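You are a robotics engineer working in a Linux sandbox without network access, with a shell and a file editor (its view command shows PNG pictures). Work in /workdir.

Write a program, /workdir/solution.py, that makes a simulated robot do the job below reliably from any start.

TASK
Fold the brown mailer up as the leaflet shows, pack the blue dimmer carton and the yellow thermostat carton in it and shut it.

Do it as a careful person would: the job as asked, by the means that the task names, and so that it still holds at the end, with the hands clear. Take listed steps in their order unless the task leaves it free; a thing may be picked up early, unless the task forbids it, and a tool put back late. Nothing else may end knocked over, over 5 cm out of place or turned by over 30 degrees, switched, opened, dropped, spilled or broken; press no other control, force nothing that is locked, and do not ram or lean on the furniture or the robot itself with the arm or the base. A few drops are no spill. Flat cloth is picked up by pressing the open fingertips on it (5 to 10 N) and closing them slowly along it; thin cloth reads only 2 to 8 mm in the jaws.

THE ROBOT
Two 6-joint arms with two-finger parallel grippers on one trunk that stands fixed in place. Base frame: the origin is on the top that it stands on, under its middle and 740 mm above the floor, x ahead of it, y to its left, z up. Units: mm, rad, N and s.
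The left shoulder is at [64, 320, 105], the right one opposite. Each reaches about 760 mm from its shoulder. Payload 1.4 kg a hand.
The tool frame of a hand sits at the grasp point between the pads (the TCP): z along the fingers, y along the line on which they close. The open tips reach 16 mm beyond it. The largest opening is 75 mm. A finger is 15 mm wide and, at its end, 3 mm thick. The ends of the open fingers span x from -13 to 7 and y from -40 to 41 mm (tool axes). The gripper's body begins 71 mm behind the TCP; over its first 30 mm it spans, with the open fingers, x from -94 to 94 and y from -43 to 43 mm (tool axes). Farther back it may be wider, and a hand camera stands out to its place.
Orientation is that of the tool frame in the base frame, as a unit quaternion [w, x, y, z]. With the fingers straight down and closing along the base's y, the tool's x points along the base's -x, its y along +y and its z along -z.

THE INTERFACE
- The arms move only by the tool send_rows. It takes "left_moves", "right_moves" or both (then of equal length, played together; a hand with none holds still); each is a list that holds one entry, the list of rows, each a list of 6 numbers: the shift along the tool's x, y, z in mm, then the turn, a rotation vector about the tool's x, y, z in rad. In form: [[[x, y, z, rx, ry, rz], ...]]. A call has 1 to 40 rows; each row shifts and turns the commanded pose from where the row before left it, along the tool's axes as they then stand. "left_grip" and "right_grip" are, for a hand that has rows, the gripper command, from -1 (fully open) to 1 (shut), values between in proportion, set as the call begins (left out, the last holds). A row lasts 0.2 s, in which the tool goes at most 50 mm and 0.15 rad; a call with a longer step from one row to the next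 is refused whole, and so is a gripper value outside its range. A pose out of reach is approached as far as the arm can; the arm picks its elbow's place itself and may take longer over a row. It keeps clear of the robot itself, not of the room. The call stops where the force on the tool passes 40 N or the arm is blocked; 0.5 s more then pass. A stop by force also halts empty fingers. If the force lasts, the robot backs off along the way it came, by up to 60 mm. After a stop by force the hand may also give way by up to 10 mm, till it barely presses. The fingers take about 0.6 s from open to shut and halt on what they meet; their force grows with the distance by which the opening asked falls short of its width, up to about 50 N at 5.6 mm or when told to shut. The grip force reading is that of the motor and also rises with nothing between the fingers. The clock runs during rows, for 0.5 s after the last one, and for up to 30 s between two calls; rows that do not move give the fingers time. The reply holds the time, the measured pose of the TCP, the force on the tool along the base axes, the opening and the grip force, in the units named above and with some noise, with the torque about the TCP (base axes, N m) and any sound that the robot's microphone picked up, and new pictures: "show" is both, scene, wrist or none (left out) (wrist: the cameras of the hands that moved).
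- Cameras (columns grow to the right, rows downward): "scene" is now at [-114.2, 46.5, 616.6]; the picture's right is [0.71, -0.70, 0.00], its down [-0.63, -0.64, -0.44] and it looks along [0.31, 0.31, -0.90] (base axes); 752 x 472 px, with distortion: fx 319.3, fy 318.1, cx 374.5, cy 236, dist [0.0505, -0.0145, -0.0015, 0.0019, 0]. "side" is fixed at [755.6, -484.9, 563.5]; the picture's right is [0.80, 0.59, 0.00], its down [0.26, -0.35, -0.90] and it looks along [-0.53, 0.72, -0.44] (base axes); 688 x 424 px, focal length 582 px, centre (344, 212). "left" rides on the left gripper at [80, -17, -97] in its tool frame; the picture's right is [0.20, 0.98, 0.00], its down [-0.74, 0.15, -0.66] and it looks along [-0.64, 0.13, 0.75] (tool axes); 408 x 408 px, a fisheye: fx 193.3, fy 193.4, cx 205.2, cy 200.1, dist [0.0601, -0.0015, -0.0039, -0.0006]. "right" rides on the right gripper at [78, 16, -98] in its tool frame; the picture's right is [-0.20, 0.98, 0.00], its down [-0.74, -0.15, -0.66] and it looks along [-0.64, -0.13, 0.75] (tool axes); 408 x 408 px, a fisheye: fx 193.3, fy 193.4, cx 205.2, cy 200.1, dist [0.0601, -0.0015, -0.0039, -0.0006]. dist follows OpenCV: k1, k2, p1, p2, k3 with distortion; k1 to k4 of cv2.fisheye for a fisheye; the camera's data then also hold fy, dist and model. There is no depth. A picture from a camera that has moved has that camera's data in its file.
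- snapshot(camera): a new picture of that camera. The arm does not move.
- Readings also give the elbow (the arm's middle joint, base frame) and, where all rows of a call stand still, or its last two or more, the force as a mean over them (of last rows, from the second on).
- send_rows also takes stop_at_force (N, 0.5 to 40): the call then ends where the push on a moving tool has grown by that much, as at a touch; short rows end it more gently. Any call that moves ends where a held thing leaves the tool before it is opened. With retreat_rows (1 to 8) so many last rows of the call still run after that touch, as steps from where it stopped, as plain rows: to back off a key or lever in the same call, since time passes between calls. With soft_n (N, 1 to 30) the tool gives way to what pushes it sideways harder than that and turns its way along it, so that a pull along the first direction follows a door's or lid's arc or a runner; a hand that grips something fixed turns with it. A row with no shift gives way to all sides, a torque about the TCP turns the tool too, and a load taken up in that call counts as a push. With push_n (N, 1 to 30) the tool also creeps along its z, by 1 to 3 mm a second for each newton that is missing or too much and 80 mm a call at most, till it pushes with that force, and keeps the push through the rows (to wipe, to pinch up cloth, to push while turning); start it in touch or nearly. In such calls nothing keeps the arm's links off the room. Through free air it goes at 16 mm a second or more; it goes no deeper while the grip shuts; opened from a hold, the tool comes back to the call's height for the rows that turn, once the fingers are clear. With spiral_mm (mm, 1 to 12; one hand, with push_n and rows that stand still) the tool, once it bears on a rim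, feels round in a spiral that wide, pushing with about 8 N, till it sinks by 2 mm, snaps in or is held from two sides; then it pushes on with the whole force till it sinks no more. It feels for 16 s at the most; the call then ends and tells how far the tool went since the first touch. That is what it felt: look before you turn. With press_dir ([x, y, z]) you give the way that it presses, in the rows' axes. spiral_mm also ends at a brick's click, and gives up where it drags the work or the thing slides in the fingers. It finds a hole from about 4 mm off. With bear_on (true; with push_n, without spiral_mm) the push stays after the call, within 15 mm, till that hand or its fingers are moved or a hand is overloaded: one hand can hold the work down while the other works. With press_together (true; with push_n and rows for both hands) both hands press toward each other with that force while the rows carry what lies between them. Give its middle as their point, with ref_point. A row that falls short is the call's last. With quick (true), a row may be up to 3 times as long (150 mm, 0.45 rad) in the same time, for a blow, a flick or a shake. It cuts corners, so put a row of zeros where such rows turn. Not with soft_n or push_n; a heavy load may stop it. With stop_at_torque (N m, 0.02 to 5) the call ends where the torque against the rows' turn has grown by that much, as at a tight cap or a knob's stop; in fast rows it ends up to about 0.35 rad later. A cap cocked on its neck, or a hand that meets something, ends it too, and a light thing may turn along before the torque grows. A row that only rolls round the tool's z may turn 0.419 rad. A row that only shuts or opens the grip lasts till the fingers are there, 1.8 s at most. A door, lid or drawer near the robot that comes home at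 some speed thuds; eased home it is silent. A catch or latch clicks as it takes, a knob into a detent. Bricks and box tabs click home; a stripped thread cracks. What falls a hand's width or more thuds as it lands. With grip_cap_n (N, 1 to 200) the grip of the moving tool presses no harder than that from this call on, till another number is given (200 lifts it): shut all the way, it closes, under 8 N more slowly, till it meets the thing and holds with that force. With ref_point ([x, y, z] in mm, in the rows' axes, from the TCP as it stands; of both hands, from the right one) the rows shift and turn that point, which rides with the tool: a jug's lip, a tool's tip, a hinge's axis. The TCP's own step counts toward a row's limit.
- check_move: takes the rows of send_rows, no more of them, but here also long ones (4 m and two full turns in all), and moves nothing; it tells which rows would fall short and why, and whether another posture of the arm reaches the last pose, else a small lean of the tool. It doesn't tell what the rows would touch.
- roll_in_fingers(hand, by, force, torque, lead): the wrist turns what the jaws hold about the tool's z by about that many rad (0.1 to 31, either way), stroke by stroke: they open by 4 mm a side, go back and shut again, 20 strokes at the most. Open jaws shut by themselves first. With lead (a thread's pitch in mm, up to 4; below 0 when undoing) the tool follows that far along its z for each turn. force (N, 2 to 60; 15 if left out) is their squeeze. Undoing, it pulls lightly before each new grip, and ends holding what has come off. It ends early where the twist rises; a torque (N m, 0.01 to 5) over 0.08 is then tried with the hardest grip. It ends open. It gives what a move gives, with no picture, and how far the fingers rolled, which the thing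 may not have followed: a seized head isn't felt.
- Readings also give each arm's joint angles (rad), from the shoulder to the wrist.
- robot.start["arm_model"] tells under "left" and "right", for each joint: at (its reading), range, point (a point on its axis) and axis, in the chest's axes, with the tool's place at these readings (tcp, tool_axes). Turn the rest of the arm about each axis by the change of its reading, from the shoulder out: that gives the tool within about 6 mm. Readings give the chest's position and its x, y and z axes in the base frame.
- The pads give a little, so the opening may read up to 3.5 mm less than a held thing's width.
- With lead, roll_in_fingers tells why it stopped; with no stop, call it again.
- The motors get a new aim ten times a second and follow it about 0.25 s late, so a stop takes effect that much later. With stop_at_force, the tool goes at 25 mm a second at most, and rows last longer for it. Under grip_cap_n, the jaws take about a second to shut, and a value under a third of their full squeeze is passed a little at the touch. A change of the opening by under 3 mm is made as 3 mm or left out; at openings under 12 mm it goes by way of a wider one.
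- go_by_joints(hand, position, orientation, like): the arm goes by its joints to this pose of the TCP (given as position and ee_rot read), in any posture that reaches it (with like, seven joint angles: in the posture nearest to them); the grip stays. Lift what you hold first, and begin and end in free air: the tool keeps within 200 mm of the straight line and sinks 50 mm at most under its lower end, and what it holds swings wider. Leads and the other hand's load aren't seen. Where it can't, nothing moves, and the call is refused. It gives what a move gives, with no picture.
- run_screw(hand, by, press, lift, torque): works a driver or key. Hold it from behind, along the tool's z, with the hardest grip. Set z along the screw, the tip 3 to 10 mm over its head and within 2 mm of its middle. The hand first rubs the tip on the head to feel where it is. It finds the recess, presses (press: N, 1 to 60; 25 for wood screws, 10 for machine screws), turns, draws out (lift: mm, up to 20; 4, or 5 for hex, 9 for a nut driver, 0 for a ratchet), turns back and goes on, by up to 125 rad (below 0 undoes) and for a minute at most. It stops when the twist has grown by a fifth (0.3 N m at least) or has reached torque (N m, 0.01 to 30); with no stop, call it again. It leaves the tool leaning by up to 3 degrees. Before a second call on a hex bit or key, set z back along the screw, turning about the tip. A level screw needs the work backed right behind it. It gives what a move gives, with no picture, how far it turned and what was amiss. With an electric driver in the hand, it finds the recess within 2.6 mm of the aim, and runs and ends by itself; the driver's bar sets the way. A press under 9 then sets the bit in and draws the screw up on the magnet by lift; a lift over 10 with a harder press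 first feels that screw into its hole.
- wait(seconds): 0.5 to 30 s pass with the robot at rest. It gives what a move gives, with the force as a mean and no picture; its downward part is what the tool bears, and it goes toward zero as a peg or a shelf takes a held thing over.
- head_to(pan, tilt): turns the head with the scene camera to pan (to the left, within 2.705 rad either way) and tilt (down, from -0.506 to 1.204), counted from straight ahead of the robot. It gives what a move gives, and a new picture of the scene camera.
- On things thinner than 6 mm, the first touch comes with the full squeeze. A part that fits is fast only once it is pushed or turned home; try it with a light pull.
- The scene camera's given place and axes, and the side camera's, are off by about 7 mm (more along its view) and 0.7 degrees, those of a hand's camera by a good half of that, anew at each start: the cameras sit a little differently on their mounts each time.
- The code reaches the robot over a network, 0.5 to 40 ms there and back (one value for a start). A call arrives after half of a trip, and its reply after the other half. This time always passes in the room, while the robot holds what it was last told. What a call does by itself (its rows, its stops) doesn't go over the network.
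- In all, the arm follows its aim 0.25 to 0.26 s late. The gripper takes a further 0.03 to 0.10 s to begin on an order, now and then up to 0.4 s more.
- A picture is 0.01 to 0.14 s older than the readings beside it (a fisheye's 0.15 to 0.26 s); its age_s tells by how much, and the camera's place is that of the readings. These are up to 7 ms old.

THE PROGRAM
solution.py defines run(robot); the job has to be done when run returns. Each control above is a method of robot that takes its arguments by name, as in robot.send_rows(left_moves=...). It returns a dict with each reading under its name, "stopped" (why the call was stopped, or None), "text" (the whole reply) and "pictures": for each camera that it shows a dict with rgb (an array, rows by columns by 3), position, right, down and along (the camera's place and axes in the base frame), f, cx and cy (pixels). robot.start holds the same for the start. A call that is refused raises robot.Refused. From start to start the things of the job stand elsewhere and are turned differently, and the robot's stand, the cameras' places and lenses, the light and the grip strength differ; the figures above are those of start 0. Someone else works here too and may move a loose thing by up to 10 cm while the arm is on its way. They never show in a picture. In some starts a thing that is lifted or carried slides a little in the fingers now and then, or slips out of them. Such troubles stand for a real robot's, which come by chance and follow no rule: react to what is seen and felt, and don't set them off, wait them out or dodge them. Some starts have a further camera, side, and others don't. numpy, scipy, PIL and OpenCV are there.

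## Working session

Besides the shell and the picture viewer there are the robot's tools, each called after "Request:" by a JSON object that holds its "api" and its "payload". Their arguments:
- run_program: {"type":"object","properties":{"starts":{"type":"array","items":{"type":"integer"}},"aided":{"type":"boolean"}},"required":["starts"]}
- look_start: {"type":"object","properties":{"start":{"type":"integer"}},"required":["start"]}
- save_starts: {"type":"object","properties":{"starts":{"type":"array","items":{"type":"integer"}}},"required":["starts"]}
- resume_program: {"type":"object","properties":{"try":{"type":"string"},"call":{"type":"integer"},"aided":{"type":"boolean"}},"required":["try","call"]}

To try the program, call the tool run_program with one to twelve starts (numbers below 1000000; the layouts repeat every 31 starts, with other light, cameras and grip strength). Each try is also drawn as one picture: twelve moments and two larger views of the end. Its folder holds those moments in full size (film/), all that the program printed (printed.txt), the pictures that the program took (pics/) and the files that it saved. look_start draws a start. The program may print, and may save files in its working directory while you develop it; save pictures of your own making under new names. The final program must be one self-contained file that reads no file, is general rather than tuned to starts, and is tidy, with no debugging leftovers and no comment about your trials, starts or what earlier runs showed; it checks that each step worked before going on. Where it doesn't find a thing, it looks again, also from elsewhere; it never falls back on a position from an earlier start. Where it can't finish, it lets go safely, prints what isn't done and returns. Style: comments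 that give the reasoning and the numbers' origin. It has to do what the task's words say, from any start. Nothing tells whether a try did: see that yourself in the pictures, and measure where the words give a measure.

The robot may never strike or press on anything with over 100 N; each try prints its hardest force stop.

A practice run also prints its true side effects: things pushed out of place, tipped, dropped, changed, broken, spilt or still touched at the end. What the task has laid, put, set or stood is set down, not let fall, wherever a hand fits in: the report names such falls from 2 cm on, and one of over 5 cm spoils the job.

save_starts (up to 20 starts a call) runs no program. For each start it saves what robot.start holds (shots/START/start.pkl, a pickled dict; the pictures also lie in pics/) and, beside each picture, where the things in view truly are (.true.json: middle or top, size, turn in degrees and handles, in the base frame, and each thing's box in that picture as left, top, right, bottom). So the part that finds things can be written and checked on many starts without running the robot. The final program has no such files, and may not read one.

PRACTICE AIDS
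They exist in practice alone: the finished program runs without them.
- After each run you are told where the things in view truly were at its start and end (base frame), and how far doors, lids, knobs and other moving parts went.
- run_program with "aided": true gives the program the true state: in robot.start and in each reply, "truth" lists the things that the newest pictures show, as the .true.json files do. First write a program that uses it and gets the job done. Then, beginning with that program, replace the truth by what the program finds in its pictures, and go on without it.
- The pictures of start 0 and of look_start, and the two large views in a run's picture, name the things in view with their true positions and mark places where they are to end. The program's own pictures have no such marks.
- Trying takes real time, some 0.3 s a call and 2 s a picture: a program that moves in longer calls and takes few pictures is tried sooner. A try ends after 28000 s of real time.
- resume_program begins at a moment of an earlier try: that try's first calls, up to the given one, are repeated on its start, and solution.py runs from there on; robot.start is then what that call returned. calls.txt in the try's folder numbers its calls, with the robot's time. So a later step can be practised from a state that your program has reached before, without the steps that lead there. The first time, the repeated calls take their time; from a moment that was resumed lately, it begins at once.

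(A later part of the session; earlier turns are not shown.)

```bash
cd /workdir; cat src/i_lid.py; cat src/j_job.py
```

```text
# ------------------------------------------------------------------ the lid

def on_lid(panel, x, y, z=MID, wing=0, **angles):
    """A point of the flat blank, and the turn of its panel, once the box stands and the lid's creases are at `angles`."""
    R, t = panel_frames({'back': 89, 'wing+': wing, **angles})[panel]
    return R @ vec(x, y, z) + t, R


def from_the_side(slant):
    """Tool axes, on the flat blank, of jaws that come in along X; by `slant` they point toward the box."""
    return rot_z(slant * RAD) @ vec([0, 0, -1], [-1, 0, 0], [0, 1, 0])


def together(hands, *waypoints, opening=None, **options):
    """Take both hands through the same waypoints, mirrored; a list gives each hand its own."""
    if opening is not None:
        options['grip'] = {hand.arm: opening for hand in hands}
    hands[0].body.move({hand.arm: [hand.pose(*(w[k] if isinstance(w, list) else w)) for w in waypoints]
                        for k, hand in enumerate(hands)}, **options)


def on_wing(wing, x=104):
    point, R = on_lid('wing+', x, 178 + (x - 104) * .33, wing=wing)
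    return point, R @ from_the_side(18)


def take_wing(hand):
    angle = min(hand.mailer.angles['wing' + SIGN[hand.side]], 60)
    hand.reach(*on_wing(angle, 165), 55)
    hand.go(on_wing(angle), step=15)
    hand.grip(*on_wing(angle), 'wing')


def crease_tuck(hand):
    """Twist the tuck over from the side. It is left half open: only its spring against the front wall keeps the lid shut."""
    def gripped(angle, x=54):
        point, R = on_lid('tuck', x, 263, tuck=angle)
        return point, R @ from_the_side(2)

    hand.reach(*gripped(0, 102), 60)
    hand.go(gripped(0), step=15)
    hand.grip(*gripped(0), 'tuck')
    hand.go(*((*gripped(a), -3 * UP) for a in np.linspace(0, 108, 5)), step=10, rest=SET)
    hand.body.note('twisted')
    hand.go(*(gripped(a) for a in (85, 65)), step=10)
    hand.go(gripped(65), opening=36, rest=2)
    hand.go(gripped(65, 100))
    hand.mailer.angles['tuck'] = 65


def fold_wings(hands, flat):
    """Fold each wing flat on to the lid, from where it springs back to square. The other hand holds the box."""
    def astride(x, ahead, push=0):
        point, R = on_lid('lid', x, 178, MID + ahead)
        return point, R @ from_the_side(12), vec(-push, 0, -1)

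    body = hands[0].body
    for hand in sorted(hands, key=lambda hand: hand in flat):
        if hand in flat:
            hand.go(*((*on_wing(a), -1.5 * UP) for a in (30, 60, 85, 110, 85, 58)), step=12)
            hand.go(on_wing(56), opening=30, rest=2)
            hand.go(on_wing(56, 160), (vec(150, 10, 135), on_wing(25)[1]), astride(140, 5)[:2], step=18, rest=0)
        else:
            hand.reach(*astride(140, 5)[:2], 50)
        body.note('released')
        for x, ahead, opening, push in ((110, 5, 50, 0), (85, 5, 50, 3), (65, 5, 50, 4), (50, 8, 36, 4), (45, 6, 20, 2), (45, 1.5, 0, 0)):
            hand.go(astride(x, ahead, push), opening=opening, step=8, rest=2)
        body.note('pinched')
    body.wait(5)
    together(hands, astride(45, 8), opening=36, rest=2)
    together(hands, astride(70, 5), astride(125, 5), step=12)
    body.note('wings done')
    hands[0].mailer.angles.update({'wing+': 95, 'wing-': 95})


def fold_lid_flaps(body, mailer):
    hands = [hand_at(body, mailer, side) for side in (1, -1)]
    flat = [hand for hand in hands if mailer.angles['wing' + SIGN[hand.side]] < 75]
    for hand in flat[::-1]:
        if hand is hands[0] and mailer.angles['tuck'] < 35:
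            crease_tuck(hand)
        take_wing(hand)
    fold_wings(hands, flat)


def lower_lid(body, mailer):
    """Break the lid's crease, which takes the wings inside the walls. The fingers' straight edge lies across the lid's
    corner and slides on it, so that the push is too steep to shift the box."""
    hand, across = hand_at(body, mailer, 1), (62, 140, -40, 0)

    def on_corner(lid, above=0):
        R = tool(*across[:3])
        return on_lid('lid', 20, 236.2, 0, lid=lid)[0] + (15 + lid / 4) * R[:, 2] - 6 * R[:, 0] + above * UP, across

    hand.reach(*on_corner(0, 25))
    hand.go(*((*on_corner(lid), vec(0, -.4, -1) * force) for lid, force in ((3, 3), (15, 5), (26, 5), (36, 4), (46, 3))), step=8)
    hand.body.note('lid 46')
    hand.go((*on_corner(54), vec(0, 0, -2)), step=8, rest=SET)
    hand.body.note('lid 54')
    hand.go(on_corner(45, 10), on_corner(33, 30), step=10)
    mailer.angles['lid'] = 34


def tuck_in(body, mailer):
    """Straddle the corner of lid and tuck. The front finger bends the tuck till it clears the front wall, the rear one
    brings the lid down. The box is too light to bend the tuck against, so the other hand stands behind it."""
    def wedge(lid, tuck, radius, push=0, above=0):
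        front, rear = on_lid('tuck', 5, 236.2 + radius, 0, lid=lid, tuck=tuck)[0], on_lid('lid', 5, 201, 0, lid=lid)[0]
        R = rot([np.arctan2(*(rear - front)[:0:-1]), 0, 0]) @ tool(45, 180, 0)
        return ((front + rear) / 2 - 6 * R[:, 0] - above * R[:, 2], R, vec(0, push, 0)), np.linalg.norm(front - rear)

    hand, stop = (hand_at(body, mailer, side) for side in (1, -1))
    behind, leaning = vec(15, 64, 46), rot([-20 * RAD, 0, 0]) @ tool(50, 180, 0)
    stop.reach(behind + vec(20, 25, 25), leaning)
    stop.go((behind, leaning), step=10)
    lid, tuck = mailer.angles['lid'], 62                              # the head sees the tuck edge on; this is its rest
    (point, R, _), width = wedge(lid, tuck, 47, above=30)
    hand.reach(point, R, width)
    hand.go(wedge(lid, tuck, 47)[0], wedge(lid + 5, tuck + 3, 47, .5)[0], step=8)
    hand.body.note('seated')
    for lid, tuck, radius, push in ((42, 82, 46, 1.5), (47, 100, 43, 2.5), (52, 117, 39, 3), (61, 117, 37, 3), (70, 113, 34, 2.5),
                                    (75, 112, 31, 2)):
        waypoint, width = wedge(max(lid, mailer.angles['lid'] + 5), tuck, radius, push)
        together((hand, stop), [waypoint, (behind, leaning, vec(0, -push, 0))], grip={hand.arm: width}, step=6, rest=2)
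        hand.body.note(f'wedge {lid} {tuck} {hand.miss(*waypoint[:2])}')
    body.wait(4)
    together((hand, stop), [wedge(75, 112, 31, above=2)[0], (behind + vec(0, 5, 0), leaning)], grip={hand.arm: 54}, step=8)
    hand.body.note('let go')
    together((hand, stop), [wedge(73, 113, 34, above=60)[0], (behind + vec(60, 25, 60), leaning)], step=12)
    mailer.angles.update(lid=68, tuck=106)


def press_shut(body, mailer):
    """Press the lid home and hold it till its crease has set."""
    hand, upright = hand_at(body, mailer, 1), (10, 160, -60, 0)

    def on_top(lid, force=0, above=0):
        return on_lid('lid', 5, 215, -2, lid=lid)[0] + above * UP, upright, -force * UP

    lid = mailer.angles['lid']
    hand.reach(*on_top(lid, above=25)[:2])
    hand.go(on_top(lid), on_top(82, 6), on_top(90, 12), step=6, rest=SET)
    hand.body.note('pressed')
    hand.go(on_top(90), on_top(90, above=10), step=3, rest=0)
    hand.go(on_top(90, above=55))
    mailer.angles.update(lid=90, tuck=91)


# ------------------------------------------------------------------ the job

# The mailer's poses that leave the joints most room: lid to one side while the walls are raised, then away from the robot.
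SIDEWAYS = (vec(285, -15, 196 * RAD), vec(285, 15, -16 * RAD))
FACING = (vec(295, 0, -90 * RAD),)
PARKS = ((230, 400), (200, 470), (330, 450), (120, 520), (300, 330))      # ahead and aside
HEAD = vec(-100, 0, 617)
EASY = .3                                # strain that is not worth moving the mailer for


def apart(a, b):
    """How much two poses of the mailer differ, on the scale of strain: 200 mm or 60 degrees count as one."""
    return np.linalg.norm(a[:2] - b[:2]) / 200 + abs(wrap(a[2] - b[2])) / (60 * RAD)


class Step:
    """A part of the job: how it is done, how to tell that it is, and where. Its place has to suit all `trials`."""

    def __init__(self, name, act, done, places=FACING, trials=None, needed=True):
        self.name, self.act, self.done, self.places, self.trials, self.needed = name, act, done, places, trials or [act], needed
        self.tried_at = []

    def is_open(self, mailer):
        return not self.done(mailer) and (self.needed or len(self.tried_at) < 2)

    def dislike(self, pose):
        """How far a pose is from the ideal; a place where the step has failed more than once counts as farther."""
        failures = sum(np.exp(-(apart(pose, tried) / .25) ** 2) for tried in self.tried_at)
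        return min(apart(pose, ideal) for ideal in self.places) / 2 + .4 * max(failures - 1, 0)


class Job:
    def __init__(self, robot):
        self.body = Body(robot)
        self.survey = Survey(self.body)
        self.cartons = [Carton('blue', 'dimmer', (50, 75, 22), 27), Carton('yellow', 'thermostat', (42, 62, 18), -35)]
        self.mailer = self.room = self.obstacles = None
        self.left_to_do = ['find the mailer']

    # -- looking

    def know(self, mailer):
        self.mailer = mailer
        around = [self.room] + [carton for carton in self.cartons if not (carton.packed or carton.lies_in(mailer) or self.holder(carton))]
        self.body.things = around + [mailer]
        self.obstacles = cKDTree(as_balls(around)[:, :3])

    def holder(self, carton):
        return next((arm for arm in self.body.arms if arm.load is carton), None)

    def others(self):
        """What else may look like card."""
        return self.room.patches

    def park(self, arms, showing, choice=0):
        """Take arms aside, to where they hide least of some points from the head; a later choice takes them elsewhere."""
        things, rays = as_balls(self.body.things), showing - HEAD
        rays /= np.linalg.norm(rays, axis=1)[:, None]
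        for arm in sorted(arms, key=lambda arm: -arm.pose()[0][2]):           # the upper hand is the freer one
            options = []
            for k, place in enumerate(PARKS):
                pose = parked(arm, *place)
                balls = arm.balls(arm.nearest(pose)[0], 75)
                to = balls[:, :3] - HEAD
                hidden = (rays @ to.T > np.sqrt((to ** 2).sum(1) - balls[:, 3] ** 2)).any(1).mean()
                options.append((hidden + max(0, 1 - gap_between(balls, things) / 30) + .01 * k, pose))
            options.sort(key=lambda option: option[0])
            pose = options[min(choice, len(options) - 1)][1]
            if np.linalg.norm(arm.aim()[0] - pose[0]) > 10:
                self.body.travel(arm, pose, None if arm.load else 75)

    def look(self, before=None):
        """See where and how the mailer stands, beginning from what is expected, and from what it was `before`."""
        guesses, found = [self.mailer], []
        for choice in range(3):
            try:
                self.park(self.body.arms, self.mailer.cloud(), choice)
            except Trouble as trouble:
                self.recover(trouble)
            view = self.body.head_view()
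            if before or any(self.mailer.angles.values()):
                mailer, sighting = see_mailer(view, guesses, self.others())
            else:                                                        # nothing has been folded yet
                mailer, sighting = follow_mailer(view, find_blank([view]) or self.mailer, self.others())
            doubt, shown = sighting.doubt(mailer)
            found.append((doubt + max(0, .6 - shown), mailer))
            self.body.seen(mailer, doubt, shown)
            if found[-1][0] < .03:
                break
            guesses = [mailer, before or self.mailer]
        doubt, mailer = min(found, key=lambda pair: pair[0])
        if doubt > .15:
            raise Trouble('the mailer cannot be made out')
        self.know(mailer)

    def glance(self):
        """A picture past the arms, and the mailer where it lies in it; None if too little of it shows."""
        view = self.body.head_view()
        mailer, sighting = follow_mailer(view, self.mailer, self.others())
        doubt, shown = sighting.doubt(mailer)
        self.body.seen(mailer, doubt, shown)
        return view, mailer if doubt < .05 and shown > .35 else None

    def check_unmoved(self):
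        """The hands follow a small shift of the mailer. After a larger one (20 mm or 6 degrees) they have to begin anew."""
        mailer = self.glance()[1]
        if mailer:
            before, self.mailer.pose = self.mailer.pose, mailer.pose
            if apart(before, mailer.pose) > .1:
                raise Trouble('the mailer has been moved')

    def look_round(self):
        """Find the blank and what stands round it. The arms hide a part, so the head looks again once they are aside."""
        def views():
            return [self.body.head_view(pan) for pan in (1, -1, 0)]

        first = views()
        blank = find_blank(first) or find_blank([self.body.head_view(pan) for pan in (1.8, .5, -.5, -1.8)])
        if not blank:
            raise Trouble('the mailer is nowhere to be seen')
        self.room = Room(first, [blank])
        self.know(blank)
        self.calibrate(range(3))
        for view in first:
            view.R, view.t = remounted(view.given, self.body.head_shift)
        second = views()
        self.room = Room(first + second, [follow_mailer(first[-1], blank, ())[0], self.mailer])
        for carton in self.cartons:
            any(carton.find(view, self.room.area(), self.room, self.mailer) for view in second + first)
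        self.know(self.mailer)

    def calibrate(self, numbers):
        """Picture the blank with both hands, and with the head before and after, to be sure that it has lain still."""
        for _ in range(3):
            self.park(self.body.arms, self.mailer.cloud())
            self.know(self.glance()[1] or self.mailer)
            shots = {arm: [] for arm in self.body.arms}
            for arm in self.body.arms:
                for number in numbers:
                    pose = survey_pose(arm, self.mailer, number)
                    if self.strain([lambda body, _: body.travel(arm, pose, 75)], 1, lying=False) < 1:
                        self.body.travel(arm, pose, 75)
                        shots[arm].append((self.body.hand_view(arm), arm.joints()))
                self.park([arm], self.mailer.cloud())
            view, mailer = self.glance()
            if mailer and apart(mailer.pose, self.mailer.pose) < .02:
                self.mailer.pose = self.survey.enter(mailer.pose, view, shots)
                self.body.surveyed(self.survey)
                if min(map(self.survey.count, self.body.arms)) >= 2 * len(self.survey.poses):
                    return
                numbers = [number + len(numbers) for number in numbers]
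            elif not mailer:
                self.look()
        if min(map(self.survey.count, self.body.arms)) < 2:
            raise Trouble('the hands\' cameras cannot make out the blank')

    # -- finding the mailer a place

    def strain(self, acts, limit, pose=None, lying=True):
        """Rehearse acts with the mailer at a pose; gives infinity once the strain passes the limit."""
        mailer, rehearsal = self.mailer.copy(), Rehearsal(self.body, self.room, self.obstacles, limit)
        mailer.pose = mailer.pose if pose is None else pose
        try:
            for act in acts:
                if lying:
                    rehearsal.lay(mailer)
                act(rehearsal, mailer)
        except Trouble:
            return np.inf
        return max(rehearsal.strain, EASY)

    def best_place(self, step, limit):
        """The mailer's pose for a step that costs least in strain and in distance from the ideal, if under the limit."""
        grid = np.mgrid[-90:61:15, -240:241:20, -40:41:10].reshape(3, -1).T * (1, 1, RAD)
        turns = [abs(wrap(ideal[2] - self.mailer.pose[2])) / 40 for ideal in step.places]
        options = [(step.dislike(ideal + off) + turn - min(turns), ideal + off) for ideal, turn in zip(step.places, turns) for off in grid]
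        best = None
        for distance, pose in sorted(options, key=lambda option: option[0]):
            if distance + EASY >= limit:
                break
            cost = distance + self.strain(step.trials, limit - distance, pose)
            if cost < limit:
                best, limit = pose, cost
        return best, limit

    def way_to(self, goal):
        """Poses that lead the mailer to a goal, by a detour if else it would sweep things or tip off the table."""
        start, shape = self.mailer.pose, within(self.mailer.pose, self.mailer.cloud())

        def cost(corners):
            total = 0
            for a, b in zip([start] + corners, corners):
                count = int(apart(a, b) * 8) + 1
                for cloud in (placed(between(a, b, u), shape) for u in np.arange(1, count + 1) / count):
                    near = 30 - min(self.obstacles.query(cloud, distance_upper_bound=30)[0].min(), 30)
                    total += (1 + (near / 8) ** 2 + (max(0, 35 - self.room.support([cloud.mean(0)])) / 8) ** 2) * apart(a, b) / count
            return total

        straight = cost([goal])
        if straight > 1.5 * apart(start, goal) + .3:
            vias = [between(start, goal, u) + (dx, dy, 0) for u in (0, .5, 1) for dx in (-60, 0, 60) for dy in (-120, -60, 0, 60, 120)]
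            via = min(vias, key=lambda via: cost([via, goal]))
            if cost([via, goal]) < .8 * straight:
                return [via, goal]
        return [goal]

    def slide(self, goal, failures):
        """One stroke of both hands toward a pose. They slip a little, so it aims a little farther; after a failure, less far."""
        start, angles = self.mailer.pose, self.mailer.angles
        points = [p for p in PRESS_POINTS if (p[1] < 0 or angles['back'] < 15) and (p[1] > -59 or angles['front'] < 15)]
        for u in (1.15, .7, .5, .35, .25, .15)[failures:]:
            for paths in islice(plan_strokes(self.body, self.room, points, start, between(start, goal, u)), 30):
                if self.strain([partial(stroke, paths=paths)], .6, lying=False) < np.inf:
                    self.body.last_look = self.check_unmoved
                    self.mailer.pose = between(start, goal, .8 * u * stroke(self.body, self.mailer, paths))
                    mailer = self.glance()[1]
                    return self.know(mailer) if mailer else self.look()
        raise Trouble('the hands cannot slide the blank')

    def carry(self, corners):
        """Take the mailer along a way, or as much of it as one hand can do."""
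        corners = [self.mailer.pose] + corners
        way = [between(a, b, u) for a, b in zip(corners, corners[1:]) for u in np.linspace(0, 1, int(apart(a, b) * 5) + 2)[1:]]
        for count in (len(way), len(way) // 2 + 1, len(way) // 4 + 1):
            acts = [partial(carry, way=way[:count], arm=arm, side=side, x=x)
                    for arm in self.body.arms if not arm.load for side in (arm.side, -arm.side) for x in (45, 0, -45)]
            strains = [self.strain([act], 1.2, lying=False) for act in acts]
            if min(strains) < np.inf:
                return self.perform(acts[np.argmin(strains)])
        raise Trouble('no hand can move the box')

    def place(self, step):
        """Move the mailer till it lies well for a step."""
        def cost():
            return self.strain(step.trials, 1.7) + step.dislike(self.mailer.pose)

        if len(self.mailer.locked) == 2 and self.mailer.angles['lid'] > 22:         # a lowered lid leaves no wall to take it by
            return
        margin = .15 if self.mailer.angles['front'] > 50 else .25        # carrying is exact, sliding is not
        goal, least = self.best_place(step, min(cost() - margin, 2.5))
        self.body.planned(step, cost(), goal, least)
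        failures = 0
        for moves in range(9 if goal is not None else 0):
            try:
                way = self.way_to(goal)
                self.carry(way) if self.mailer.angles['front'] > 50 else self.slide(way[0], failures)
            except Trouble as trouble:
                failures += 1
                self.recover(trouble)
                self.look()
            if cost() < least + margin + .03 * moves or failures > 3:
                break
            if apart(self.mailer.pose, goal) < .1:                       # it is there, but its flaps stand otherwise than was thought
                goal, least = self.best_place(step, min(cost() - margin, 2.5))
                if goal is None or apart(self.mailer.pose, goal) < .06 and cost() < np.inf:
                    break
        if cost() == np.inf:
            raise Trouble(f'there is no room to {step.name}')

    # -- doing

    def recover(self, trouble):
        """Let go of the mailer and back off, the upper hand first: the lower one keeps it from springing away."""
        print(trouble)
        self.body.last_look = None
        for arm in sorted(self.body.arms, key=lambda arm: -arm.pose()[0][2]):
            if arm.load and not self.body.holds(arm, arm.load.size[0] - 6):
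                arm.load = None
            point, R = arm.pose()
            if point[2] < 100 or gap_between(arm.balls(), as_balls([self.mailer])) < 5:
                with suppress(Trouble):
                    self.body.move({arm: (point, R)}, rest=3)
                    if not arm.load:
                        self.body.move({arm: (point, R)}, rest=2, grip={arm: min(arm.opening + 20, 75)}, grip_cap_n=200)
                with suppress(Trouble):
                    self.body.move({arm: (point - 55 * R[:, 2] + 10 * UP, R)}, step=15)

    def perform(self, act):
        before, self.body.last_look = self.mailer.copy(), self.check_unmoved
        try:
            act(self.body, self.mailer)
        except Trouble as trouble:
            self.recover(trouble)
        self.body.last_look = None
        self.look(before)

    def find_carton(self, carton):
        """Look for a carton with the head, and tell whether it was found."""
        pan = 0 if carton.pose is None else np.arctan2(carton.pose[1], carton.pose[0] - HEAD[0])
        for choice, pans in enumerate(([pan], [pan, 1, -1], [0, 1.8, -1.8])):
            self.park(self.body.arms, carton.cloud() if carton.pose is not None else self.mailer.cloud(), choice)
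            if any(carton.find(self.body.head_view(pan), self.room.area(), self.room, self.mailer) for pan in pans):
                self.know(self.mailer)
                return True
        return False

    def fetch(self, carton):
        """Pick a carton up. The lid may hide it from the head; the hand's own camera has the last word on where it lies."""
        seen = False
        for _ in range(3):
            if not (seen or self.find_carton(carton)) and carton.pose is None:
                break
            hand = choose_grasp(self.body, carton)
            arm, expected = hand.arm, carton.pose
            hand.reach(vec(0, 0, 92 if carton.foot == 3 else 62), carton.grasp, min(carton.size[0] + 26, 75))
            around = placed(expected, [(130 * cosd(a), 130 * sind(a), 20) for a in range(0, 360, 45)])
            if seen := carton.find(self.body.hand_view(arm), around, self.room, self.mailer):
                carton.pose[2] = expected[2] + wrap(2 * (carton.pose[2] - expected[2])) / 2
                self.body.carton_seen(carton, expected)
                if apart(carton.pose, expected) < .3:
                    return take_carton(hand, carton)
        raise Trouble(f'the {carton.name} cannot be found')

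    def pack(self, carton, body, mailer):
        arm = self.holder(carton)
        if not arm:
            body.last_look = None
            self.fetch(carton)
            arm, body.last_look = self.holder(carton), self.check_unmoved
        self.know(mailer)
        hand, berth = Hand(body, arm, mailer, 1), vec(carton.berth, 3, 3)
        hand.reach(berth + vec(0, -9, 95), PACKING, None)
        if not body.holds(arm, carton.size[0] - 6):
            raise Trouble(f'the {carton.name} has slipped out')
        set_down(hand, berth, PACKING)
        carton.pose = np.r_[placed(mailer.pose, berth)[:2], mailer.pose[2]]
        carton.packed = self.find_carton(carton) and carton.lies_in(mailer)

    def stages(self):
        """The leaflet's steps. Within a stage, one that has come undone is done again."""
        def past(angle, *names):
            return lambda mailer: all(mailer.angles[name] > angle for name in names)

        def creased(side):
            return lambda mailer: sum(mailer.angles[name] for name in side_creases(side)[2:]) > 72

        def ears_in(side):                                               # a creased side wall hides all but an ear that is left outside
            return lambda mailer: past(5 if creased(side)(mailer) else 55, *side_creases(side)[:2])(mailer)

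        def over_box(body, mailer):
            for arm in body.arms:
                body.lay(mailer)
                Hand(body, arm, mailer, 1).reach(vec(0, -6, 98), PACKING)

        def floor_lifted(body, mailer):
            for angle in (12, 25, 39) if mailer.angles['back'] < 28 else ():
                body.lay(mailer.copy({'floor': angle, 'back': angle}))

        yield [Step('raise the back wall', raise_back_wall, past(62, 'back'), SIDEWAYS, [floor_lifted, raise_back_wall, raise_front_wall]),
               Step('raise the front wall', raise_front_wall, past(62, 'front'), SIDEWAYS),
               Step('press the front wall home', raise_front_wall, past(78, 'front'), SIDEWAYS, needed=False)]
        # The side that has less room comes first: creased, it is shorter.
        sides = sorted((1, -1), key=lambda side: self.obstacles.query(vec(295, -200 * side, 0))[0])
        word = {1: 'right', -1: 'left'}
        yield ([Step(f'fold the {word[s]} ears in', partial(fold_ears, side=s), ears_in(s)) for s in sides]
               + [Step(f'crease the {word[s]} side wall', partial(crease_side, side=s), creased(s)) for s in sides]
               + [Step('right the long walls', partial(right_walls, side=sides[1]), past(77, 'front', 'back'), needed=False)]
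               + [Step(f'roll the {word[s]} side wall over', partial(roll_side, side=s), lambda mailer, s=s: s in mailer.locked) for s in sides])
        yield [Step(f'pack the {carton.name}', partial(self.pack, carton), lambda _, carton=carton: carton.packed, trials=[over_box])
               for carton in self.cartons]
        yield [Step('fold the wings and the tuck', fold_lid_flaps, past(75, 'wing+', 'wing-'))]
        # Left to itself the lid springs back to under 55 degrees; only a tuck that is inside the front wall holds it lower.
        yield [Step('lower the lid', lower_lid, past(22, 'lid'), trials=[lower_lid, tuck_in, press_shut]),
               Step('tuck the lid in', tuck_in, past(57, 'lid')), Step('press the lid shut', press_shut, past(84, 'lid'))]

    def do(self):
        self.look_round()
        self.place(next(self.stages())[0])
        self.calibrate(range(3, 6))
        self.work()

    def work(self):
        stages = list(self.stages())
        for k, stage in enumerate(stages):
            while step := next((step for step in stage if step.is_open(self.mailer)), None):
                self.left_to_do = [step.name for step in stage if step.needed and step.is_open(self.mailer)]
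                self.left_to_do += [step.name for later in stages[k + 1:] for step in later if step.needed]
                if len(step.tried_at) == 5:
                    raise Trouble(f'could not {step.name}')
                self.place(step)
                step.tried_at.append(self.mailer.pose)
                self.body.begin(step)
                self.perform(step.act)

    def give_up(self, trouble):
        """Put back what is held and take the hands away."""
        self.recover(trouble)
        for arm in self.body.arms:
            with suppress(Trouble):
                if arm.load:
                    hand = Hand(self.body, arm, arm.load, 1)
                    hand.reach(90 * UP, arm.load.grasp, None)
                    set_down(hand, arm.load.foot * UP, arm.load.grasp)
                if self.mailer:
                    self.park([arm], self.mailer.cloud())
        print('Not done:', '; '.join(self.left_to_do))


def run(robot):
    job = Job(robot)
    try:
        job.do()
        print('The mailer is folded, packed and shut.')
    except Trouble as trouble:
        job.give_up(trouble)
```

```bash
cd /workdir; cat src/c_arm.py
```

```text
# ------------------------------------------------------------------ moving

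MOST_LEAN = 20 * RAD


class Arm:
    """One arm. A `pose` is (fingertip middle, tool axes) as they truly lie in the base frame."""

    def __init__(self, name, start):
        self.name, self.side = name, 1 if name == 'right' else -1
        self.shoulder = vec(60, -300 * self.side, 105)
        self.offset = np.zeros(9)              # true less read: six joint angles, the shoulder's place
        self.load = None                       # the carton that it holds
        self.astray = False                    # whether its command is only roughly known
        self.read(start)
        self.command = self.reading
        view = View(start['pictures'][name])
        p, R = self.reading
        self.given_mount = self.mount = (R.T @ view.R, R.T @ (view.t - p))

    def read(self, reply):
        if self.name + '_position' in reply:
            self.reading = (vec(*reply[self.name + '_position']), from_quat(reply[self.name + '_ee_rot']))
            self.force = vec(*reply.get(self.name + '_mean force', reply[self.name + '_wrist_force']))
            self.opening, self.posture = reply[self.name + '_gripper_width'], reply[self.name + '_joint angles']

    def joints(self, read=None):
        return inverse(*(read or self.reading), self.shoulder)[0]

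    def true_tcp(self, q, offset):
        return forward(q + offset[:6], self.shoulder + offset[6:])

    def pose_at(self, q):
        p, R = self.true_tcp(q, self.offset)
        return p + R @ TIP, R

    def pose(self):
        return self.pose_at(self.joints())

    def aim(self):
        return self.pose_at(self.joints(self.command))

    def solve(self, pose):
        """The joint readings that put the hand at a pose, and their room (rad) to the limits;
        200 mm between the hand and the robot's body count as one radian."""
        p, R = pose[0] - pose[1] @ TIP, pose[1]
        q, stretch = inverse(p, R, self.shoulder + self.offset[6:])
        q = q - self.offset[:6]
        return q, min(stretch, self.joint_room(q))

    def nearest(self, pose):
        """The joint readings for a pose. Where the joints lack room for it, the fingertips keep their place and
        the hand leans as little as will do; that lean (rad) is given too."""
        point, R = pose
        lean = np.zeros(3)
        for _ in range(6):
            q, room = self.solve((point, rot(lean) @ R))
            if room > .02 or np.linalg.norm(lean) > MOST_LEAN:
                break
            slope = vec(*(self.solve((point, rot(lean + e) @ R))[1] - room for e in np.eye(3) * .01)) / .01
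            lean += slope * (.03 - room) / (slope @ slope + 1e-3)
        return q, np.linalg.norm(lean) if room > .02 else np.inf

    def joint_room(self, q):
        out = 20 + np.sin(np.cumsum(q[1:4])) @ (264, 252, 74)           # right over the shoulder, the wrist would swing the arm round
        return min((q - JOINT_LOW).min(), (JOINT_HIGH - q).min(), body_gap(q, self.shoulder) / 200, (out - 36) / 200)

    def balls(self, q=None, opening=None):
        q = self.joints() if q is None else q
        balls = arm_balls(q + self.offset[:6], self.shoulder + self.offset[6:], self.opening if opening is None else opening)
        return np.vstack([balls, [*balls[:4, :3].mean(0), 40]]) if self.load else balls

    def room(self, poses):
        return min(self.solve(pose)[1] for pose in poses)

    def loaded(self, pose, force):
        """The pose to command so that the fingertips, at `pose`, press with `force` (N). The joints are
        springs; across the fingers the hand gives 5 mm for each newton, far too much to leave out."""
        q = self.solve(pose)[0]
        tip = self.pose_at(q)[0]
        torque = np.array([(self.pose_at(q + e)[0] - tip) @ force for e in np.eye(6) * 1e-4]) / 1e-4
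        bend = torque / JOINT_STIFFNESS
        # An arm that stays much over 100 mm behind its command counts as blocked.
        return self.pose_at(q + bend * min(1, 85 / (np.linalg.norm(self.pose_at(q + bend)[0] - tip) + 1e-9)))

    def camera_at(self, q, offset):
        p, R = self.true_tcp(q, offset)
        return R @ self.mount[0], p + R @ self.mount[1]


def parked(arm, ahead, aside):
    return vec(ahead, -arm.side * aside, 110), tool(10, -arm.side * 30, 180)


def as_balls(things):
    return np.pad(np.vstack([thing.cloud() for thing in things]), ((0, 0), (0, 1)))


def too_long(a, b):
    return np.linalg.norm(b[0] - a[0]) > 48 or np.linalg.norm(rotvec(a[1].T @ b[1])) > .145


def part_way(a, b, u):
    return a[0] + (b[0] - a[0]) * u, a[1] @ rot(rotvec(a[1].T @ b[1]) * u)


def find_route(arm, first, last, opening, obstacles):
    """Joint angles that lead from first to last clear of the table and of the obstacles (balls), or None.
    The way keeps 20 mm from everything, but for its ends, which may lie nearer."""
    def clearance(q):
        balls = arm.balls(q, opening)
        return min(gap_between(balls, obstacles), (balls[:, 2] - balls[:, 3]).min() - 3), balls[0, :3]

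    ends = [clearance(first), clearance(last)]

    def free(a, b):
        steps = np.linspace(0, 1, int(abs(b - a).max() / .05) + 3)[1:]
        for u in steps[np.argsort(abs(steps - .5))]:
            q = a + (b - a) * u
            gap, tip = clearance(q)
            need = min(20, *(least - 3 + .25 * np.linalg.norm(tip - end) for least, end in ends))
            if gap < need or arm.joint_room(q) < 0 or q[2] < .4:          # under 0.4 the elbow is about to straighten
                return False
        return True

    # Two trees grow from the ends, at random and ever wider, till they meet.
    random, trees = np.random.default_rng(0), ([[first]], [[last]])
    if free(first, last):
        return [last]
    for k in range(400):
        own, other = trees[k % 2], trees[1 - k % 2]
        q = first + (last - first) * random.random() + random.normal(size=6) * min(.15 + k / 200, .7) * vec(1, 1, 1, 1, .6, .6)
        way = min(own, key=lambda way: abs(way[-1] - q).max())
        q = np.clip(way[-1] + (q - way[-1]) * min(1, .5 / abs(q - way[-1]).max()), JOINT_LOW + .05, JOINT_HIGH - .05)
        if free(way[-1], q):
            own.append(way + [q])
            for rest in sorted(other, key=lambda way: abs(way[-1] - q).max())[:2]:
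                if free(q, rest[-1]):
                    way = (own[-1] + rest[::-1])[::1 - k % 2 * 2]
                    short = [first]
                    while len(way) > 1:
                        way = way[next((i for i in range(len(way) - 1, 1, -1) if free(way[0], way[i])), 1):]
                        short.append(way[0])
                    return short[1:]
    return None


class Body:
    """Both arms and the cameras. `things` are what they have to keep clear of; each gives a cloud() of points."""

    rehearses = False

    def __init__(self, robot):
        self.robot, self.things, self.clicks = robot, [], 0
        self.head_shift = np.zeros(6)          # how the head's camera sits off on its mount
        self.last_look = None                  # is called once, when the hands have travelled and are about to touch
        self.left, self.right = self.arms = [Arm(name, robot.start) for name in ('left', 'right')]

    def take(self, reply):
        for arm in self.arms:
            arm.read(reply)
        self.clicks += (reply.get('heard') or '').count('click')
        return reply

    def other(self, arm):
        return self.left if arm is self.right else self.right

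    def balls(self):
        return np.vstack([arm.balls() for arm in self.arms])

    def wait(self, seconds):
        self.take(self.robot.wait(seconds=seconds))

    def move(self, paths, step=25, rest=1, grip=None, **options):
        """Take each arm of `paths` straight through its poses, at `step` mm a row, then stand for `rest` rows."""
        check, self.last_look = self.last_look, None
        if check:
            check()
        paths = {arm: list(p) if isinstance(p, list) else [p] for arm, p in paths.items()}
        legs = max(1, *map(len, paths.values()))
        paths = {arm: ([arm.aim()] + p + (p[-1:] or [arm.aim()]) * legs) for arm, p in paths.items()}
        track = {arm: [] for arm in paths}
        for k in range(legs):
            n = max(max(np.linalg.norm(p[k + 1][0] - p[k][0]) / step,
                        np.linalg.norm(rotvec(p[k][1].T @ p[k + 1][1])) / .11) for p in paths.values())
            for arm, p in paths.items():
                for u in np.linspace(0, 1, max(1, int(np.ceil(n))) + 1)[1:]:
                    q, lean = arm.nearest(part_way(p[k], p[k + 1], u))
                    if lean > MOST_LEAN and (u == 1 or not track[arm]):
                        raise Trouble(f'the {arm.name} hand cannot reach {p[k + 1][0].round()}')
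                    track[arm].append(q if lean <= MOST_LEAN else track[arm][-1])
        self.send(track, rest, grip or {}, options)

    def travel(self, arm, pose, opening):
        """Take an arm through free air to a pose, round whatever is in the way. An opening of None keeps the grip."""
        q, (goal, lean) = arm.joints(arm.command), arm.nearest(pose)
        obstacles = np.vstack([self.other(arm).balls() + (0, 0, 0, 12), as_balls(self.things)])
        route = lean < MOST_LEAN and find_route(arm, q, goal, max(opening or 0, arm.opening), obstacles)
        if not route:
            raise Trouble(f'the {arm.name} hand has no way to {pose[0].round()}')
        track = []
        for corner in route:
            fine = q + (corner - q) * np.linspace(0, 1, 9)[:, None]
            ends = [forward(angles, arm.shoulder) for angles in fine]
            rows = 8 * max(max(np.linalg.norm(b - a) / 30, np.linalg.norm(rotvec(A.T @ B)) / .12)
                           for (a, A), (b, B) in zip(ends, ends[1:]))
            track += list(q + (corner - q) * np.linspace(0, 1, int(rows) + 2)[1:, None])
            q = corner
        self.send({arm: track}, 1, {} if opening is None else {arm: opening}, {})

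    def send(self, track, rest, grip, options):
        for arm, width in grip.items():
            options[arm.name + '_grip'] = float(np.clip(1 - width / 37.5, -1, 1))
        self.play({arm: [forward(q, arm.shoulder) for q in angles + angles[-1:] * rest] for arm, angles in track.items()}, options)

    def anchor(self, arm):
        """Rows count on from the commanded pose, which a stop leaves up to 20 mm and 6 degrees from the one that is read.
        Only go_by_joints sets it outright."""
        with suppress(self.robot.Refused):
            reply = self.robot.go_by_joints(hand=arm.name, position=arm.command[0].tolist(),
                                            orientation=to_quat(arm.command[1]).tolist(), like=list(arm.posture))
            arm.astray = bool(self.take(reply)['stopped'])

    def play(self, track, options, tries=5):
        """Send poses, as the arms read them, as rows."""
        if not tries:
            raise Trouble('a hand does not get on')
        for arm in track:
            if arm.astray:
                self.anchor(arm)
        track, k = {arm: [arm.command] + poses for arm, poses in track.items()}, 1
        while k < len(next(iter(track.values()))):
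            if any(too_long(*poses[k - 1:k + 1]) for poses in track.values()):
                for poses in track.values():
                    poses.insert(k, part_way(*poses[k - 1:k + 1], .5))
            else:
                k += 1
        for first in range(1, k, 40):
            for arm, poses in track.items():
                rows = []
                for p, R in poses[first:first + 40]:
                    p0, R0 = arm.command
                    rows.append(np.r_[R0.T @ (p - p0), rotvec(R0.T @ R)].round(6).tolist())
                    arm.command = (p, R)
                options[arm.name + '_moves'] = [rows]
            try:
                reply = self.take(self.robot.send_rows(**options))
            except self.robot.Refused as refusal:
                reply = {'stopped': str(refusal)}
            if reply['stopped']:
                meant = {arm: track.get(arm) or [arm.command] * k for arm in self.arms}
                for arm in self.arms:                                     # a stop unloads both arms
                    arm.command, arm.astray = arm.reading, True
                # Card that slides between the fingers counts as lost, though it is meant to slide: take up the push and go on.
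                slid = re.search(r'row (\d+).*left the tool', reply['stopped'])
                if not slid or any(arm.load for arm in self.arms):
                    raise Trouble(reply['stopped'])
                row = min(first + int(slid[1]) - 1, k - 1)
                return self.play({arm: [part_way(arm.reading, poses[row], u) for u in (.3, .6, .85)] + poses[row:]
                                  for arm, poses in meant.items()}, options, tries - 1)
            if 'out of reach' in reply['text']:                           # a row that only grazes a limit is left out
                short = re.search(r'row (\d+): .*short by ([\d.]+) mm', reply['text'])
                row = first + int(short[1]) - 1 if short else k
                for arm, poses in track.items():
                    arm.command, arm.astray = poses[row - 1] if short else arm.reading, True
                if not short or float(short[2]) > 15:
                    raise Trouble('a hand fell short of its way')
                return self.play({arm: poses[row + 2:] for arm, poses in track.items()}, options, tries - 1)

    def holds(self, arm, least=.8):
        """Shut jaws read 0 when they are empty, and 1.9 on one layer of card."""
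        return arm.opening > least

    def where(self, arm, expected):
        return arm.pose()[0]

    def touch(self, poses, known=True):
        """Lower hands till they bear on what should lie right under them at `poses`. Where its height is known, correct
        the arms' heights by it: pictures fix the height only to 4 mm, more than the card is thick."""
        def lowered(by):
            return {arm: (p - by * UP, R) for arm, (p, R) in poses.items()}

        self.move(lowered(-8), step=12, rest=0)
        for depth in (10, 16):
            self.move(lowered(depth), step=5, rest=2)
            # A free hand rests within 2 mm of its aim; 4.5 mm above it, it presses with about 5 N.
            landed = [arm for arm in poses if arm.pose()[0][2] - arm.aim()[0][2] > 4.5]
            if len(landed) == len(poses):
                break
        for arm in landed if known else ():
            arm.offset[8] -= arm.pose()[0][2] - poses[arm][0][2]
        return landed

    def head_view(self, pan=0):
        """A new picture of the head's camera, nearly as far down as it looks."""
        reply = self.take(self.robot.head_to(pan=float(pan), tilt=1.15))
        view = View(reply['pictures']['scene'], np.vstack([self.balls(), MAST, FEET]))
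        view.R, view.t = remounted(view.given, self.head_shift)
        return view

    def hand_view(self, arm):
        """A new picture of a hand's camera, placed by the calibrated arm."""
        view = View(self.robot.snapshot(camera=arm.name)['pictures'][arm.name])
        view.R, view.t = arm.camera_at(arm.joints(), arm.offset)
        return view
```

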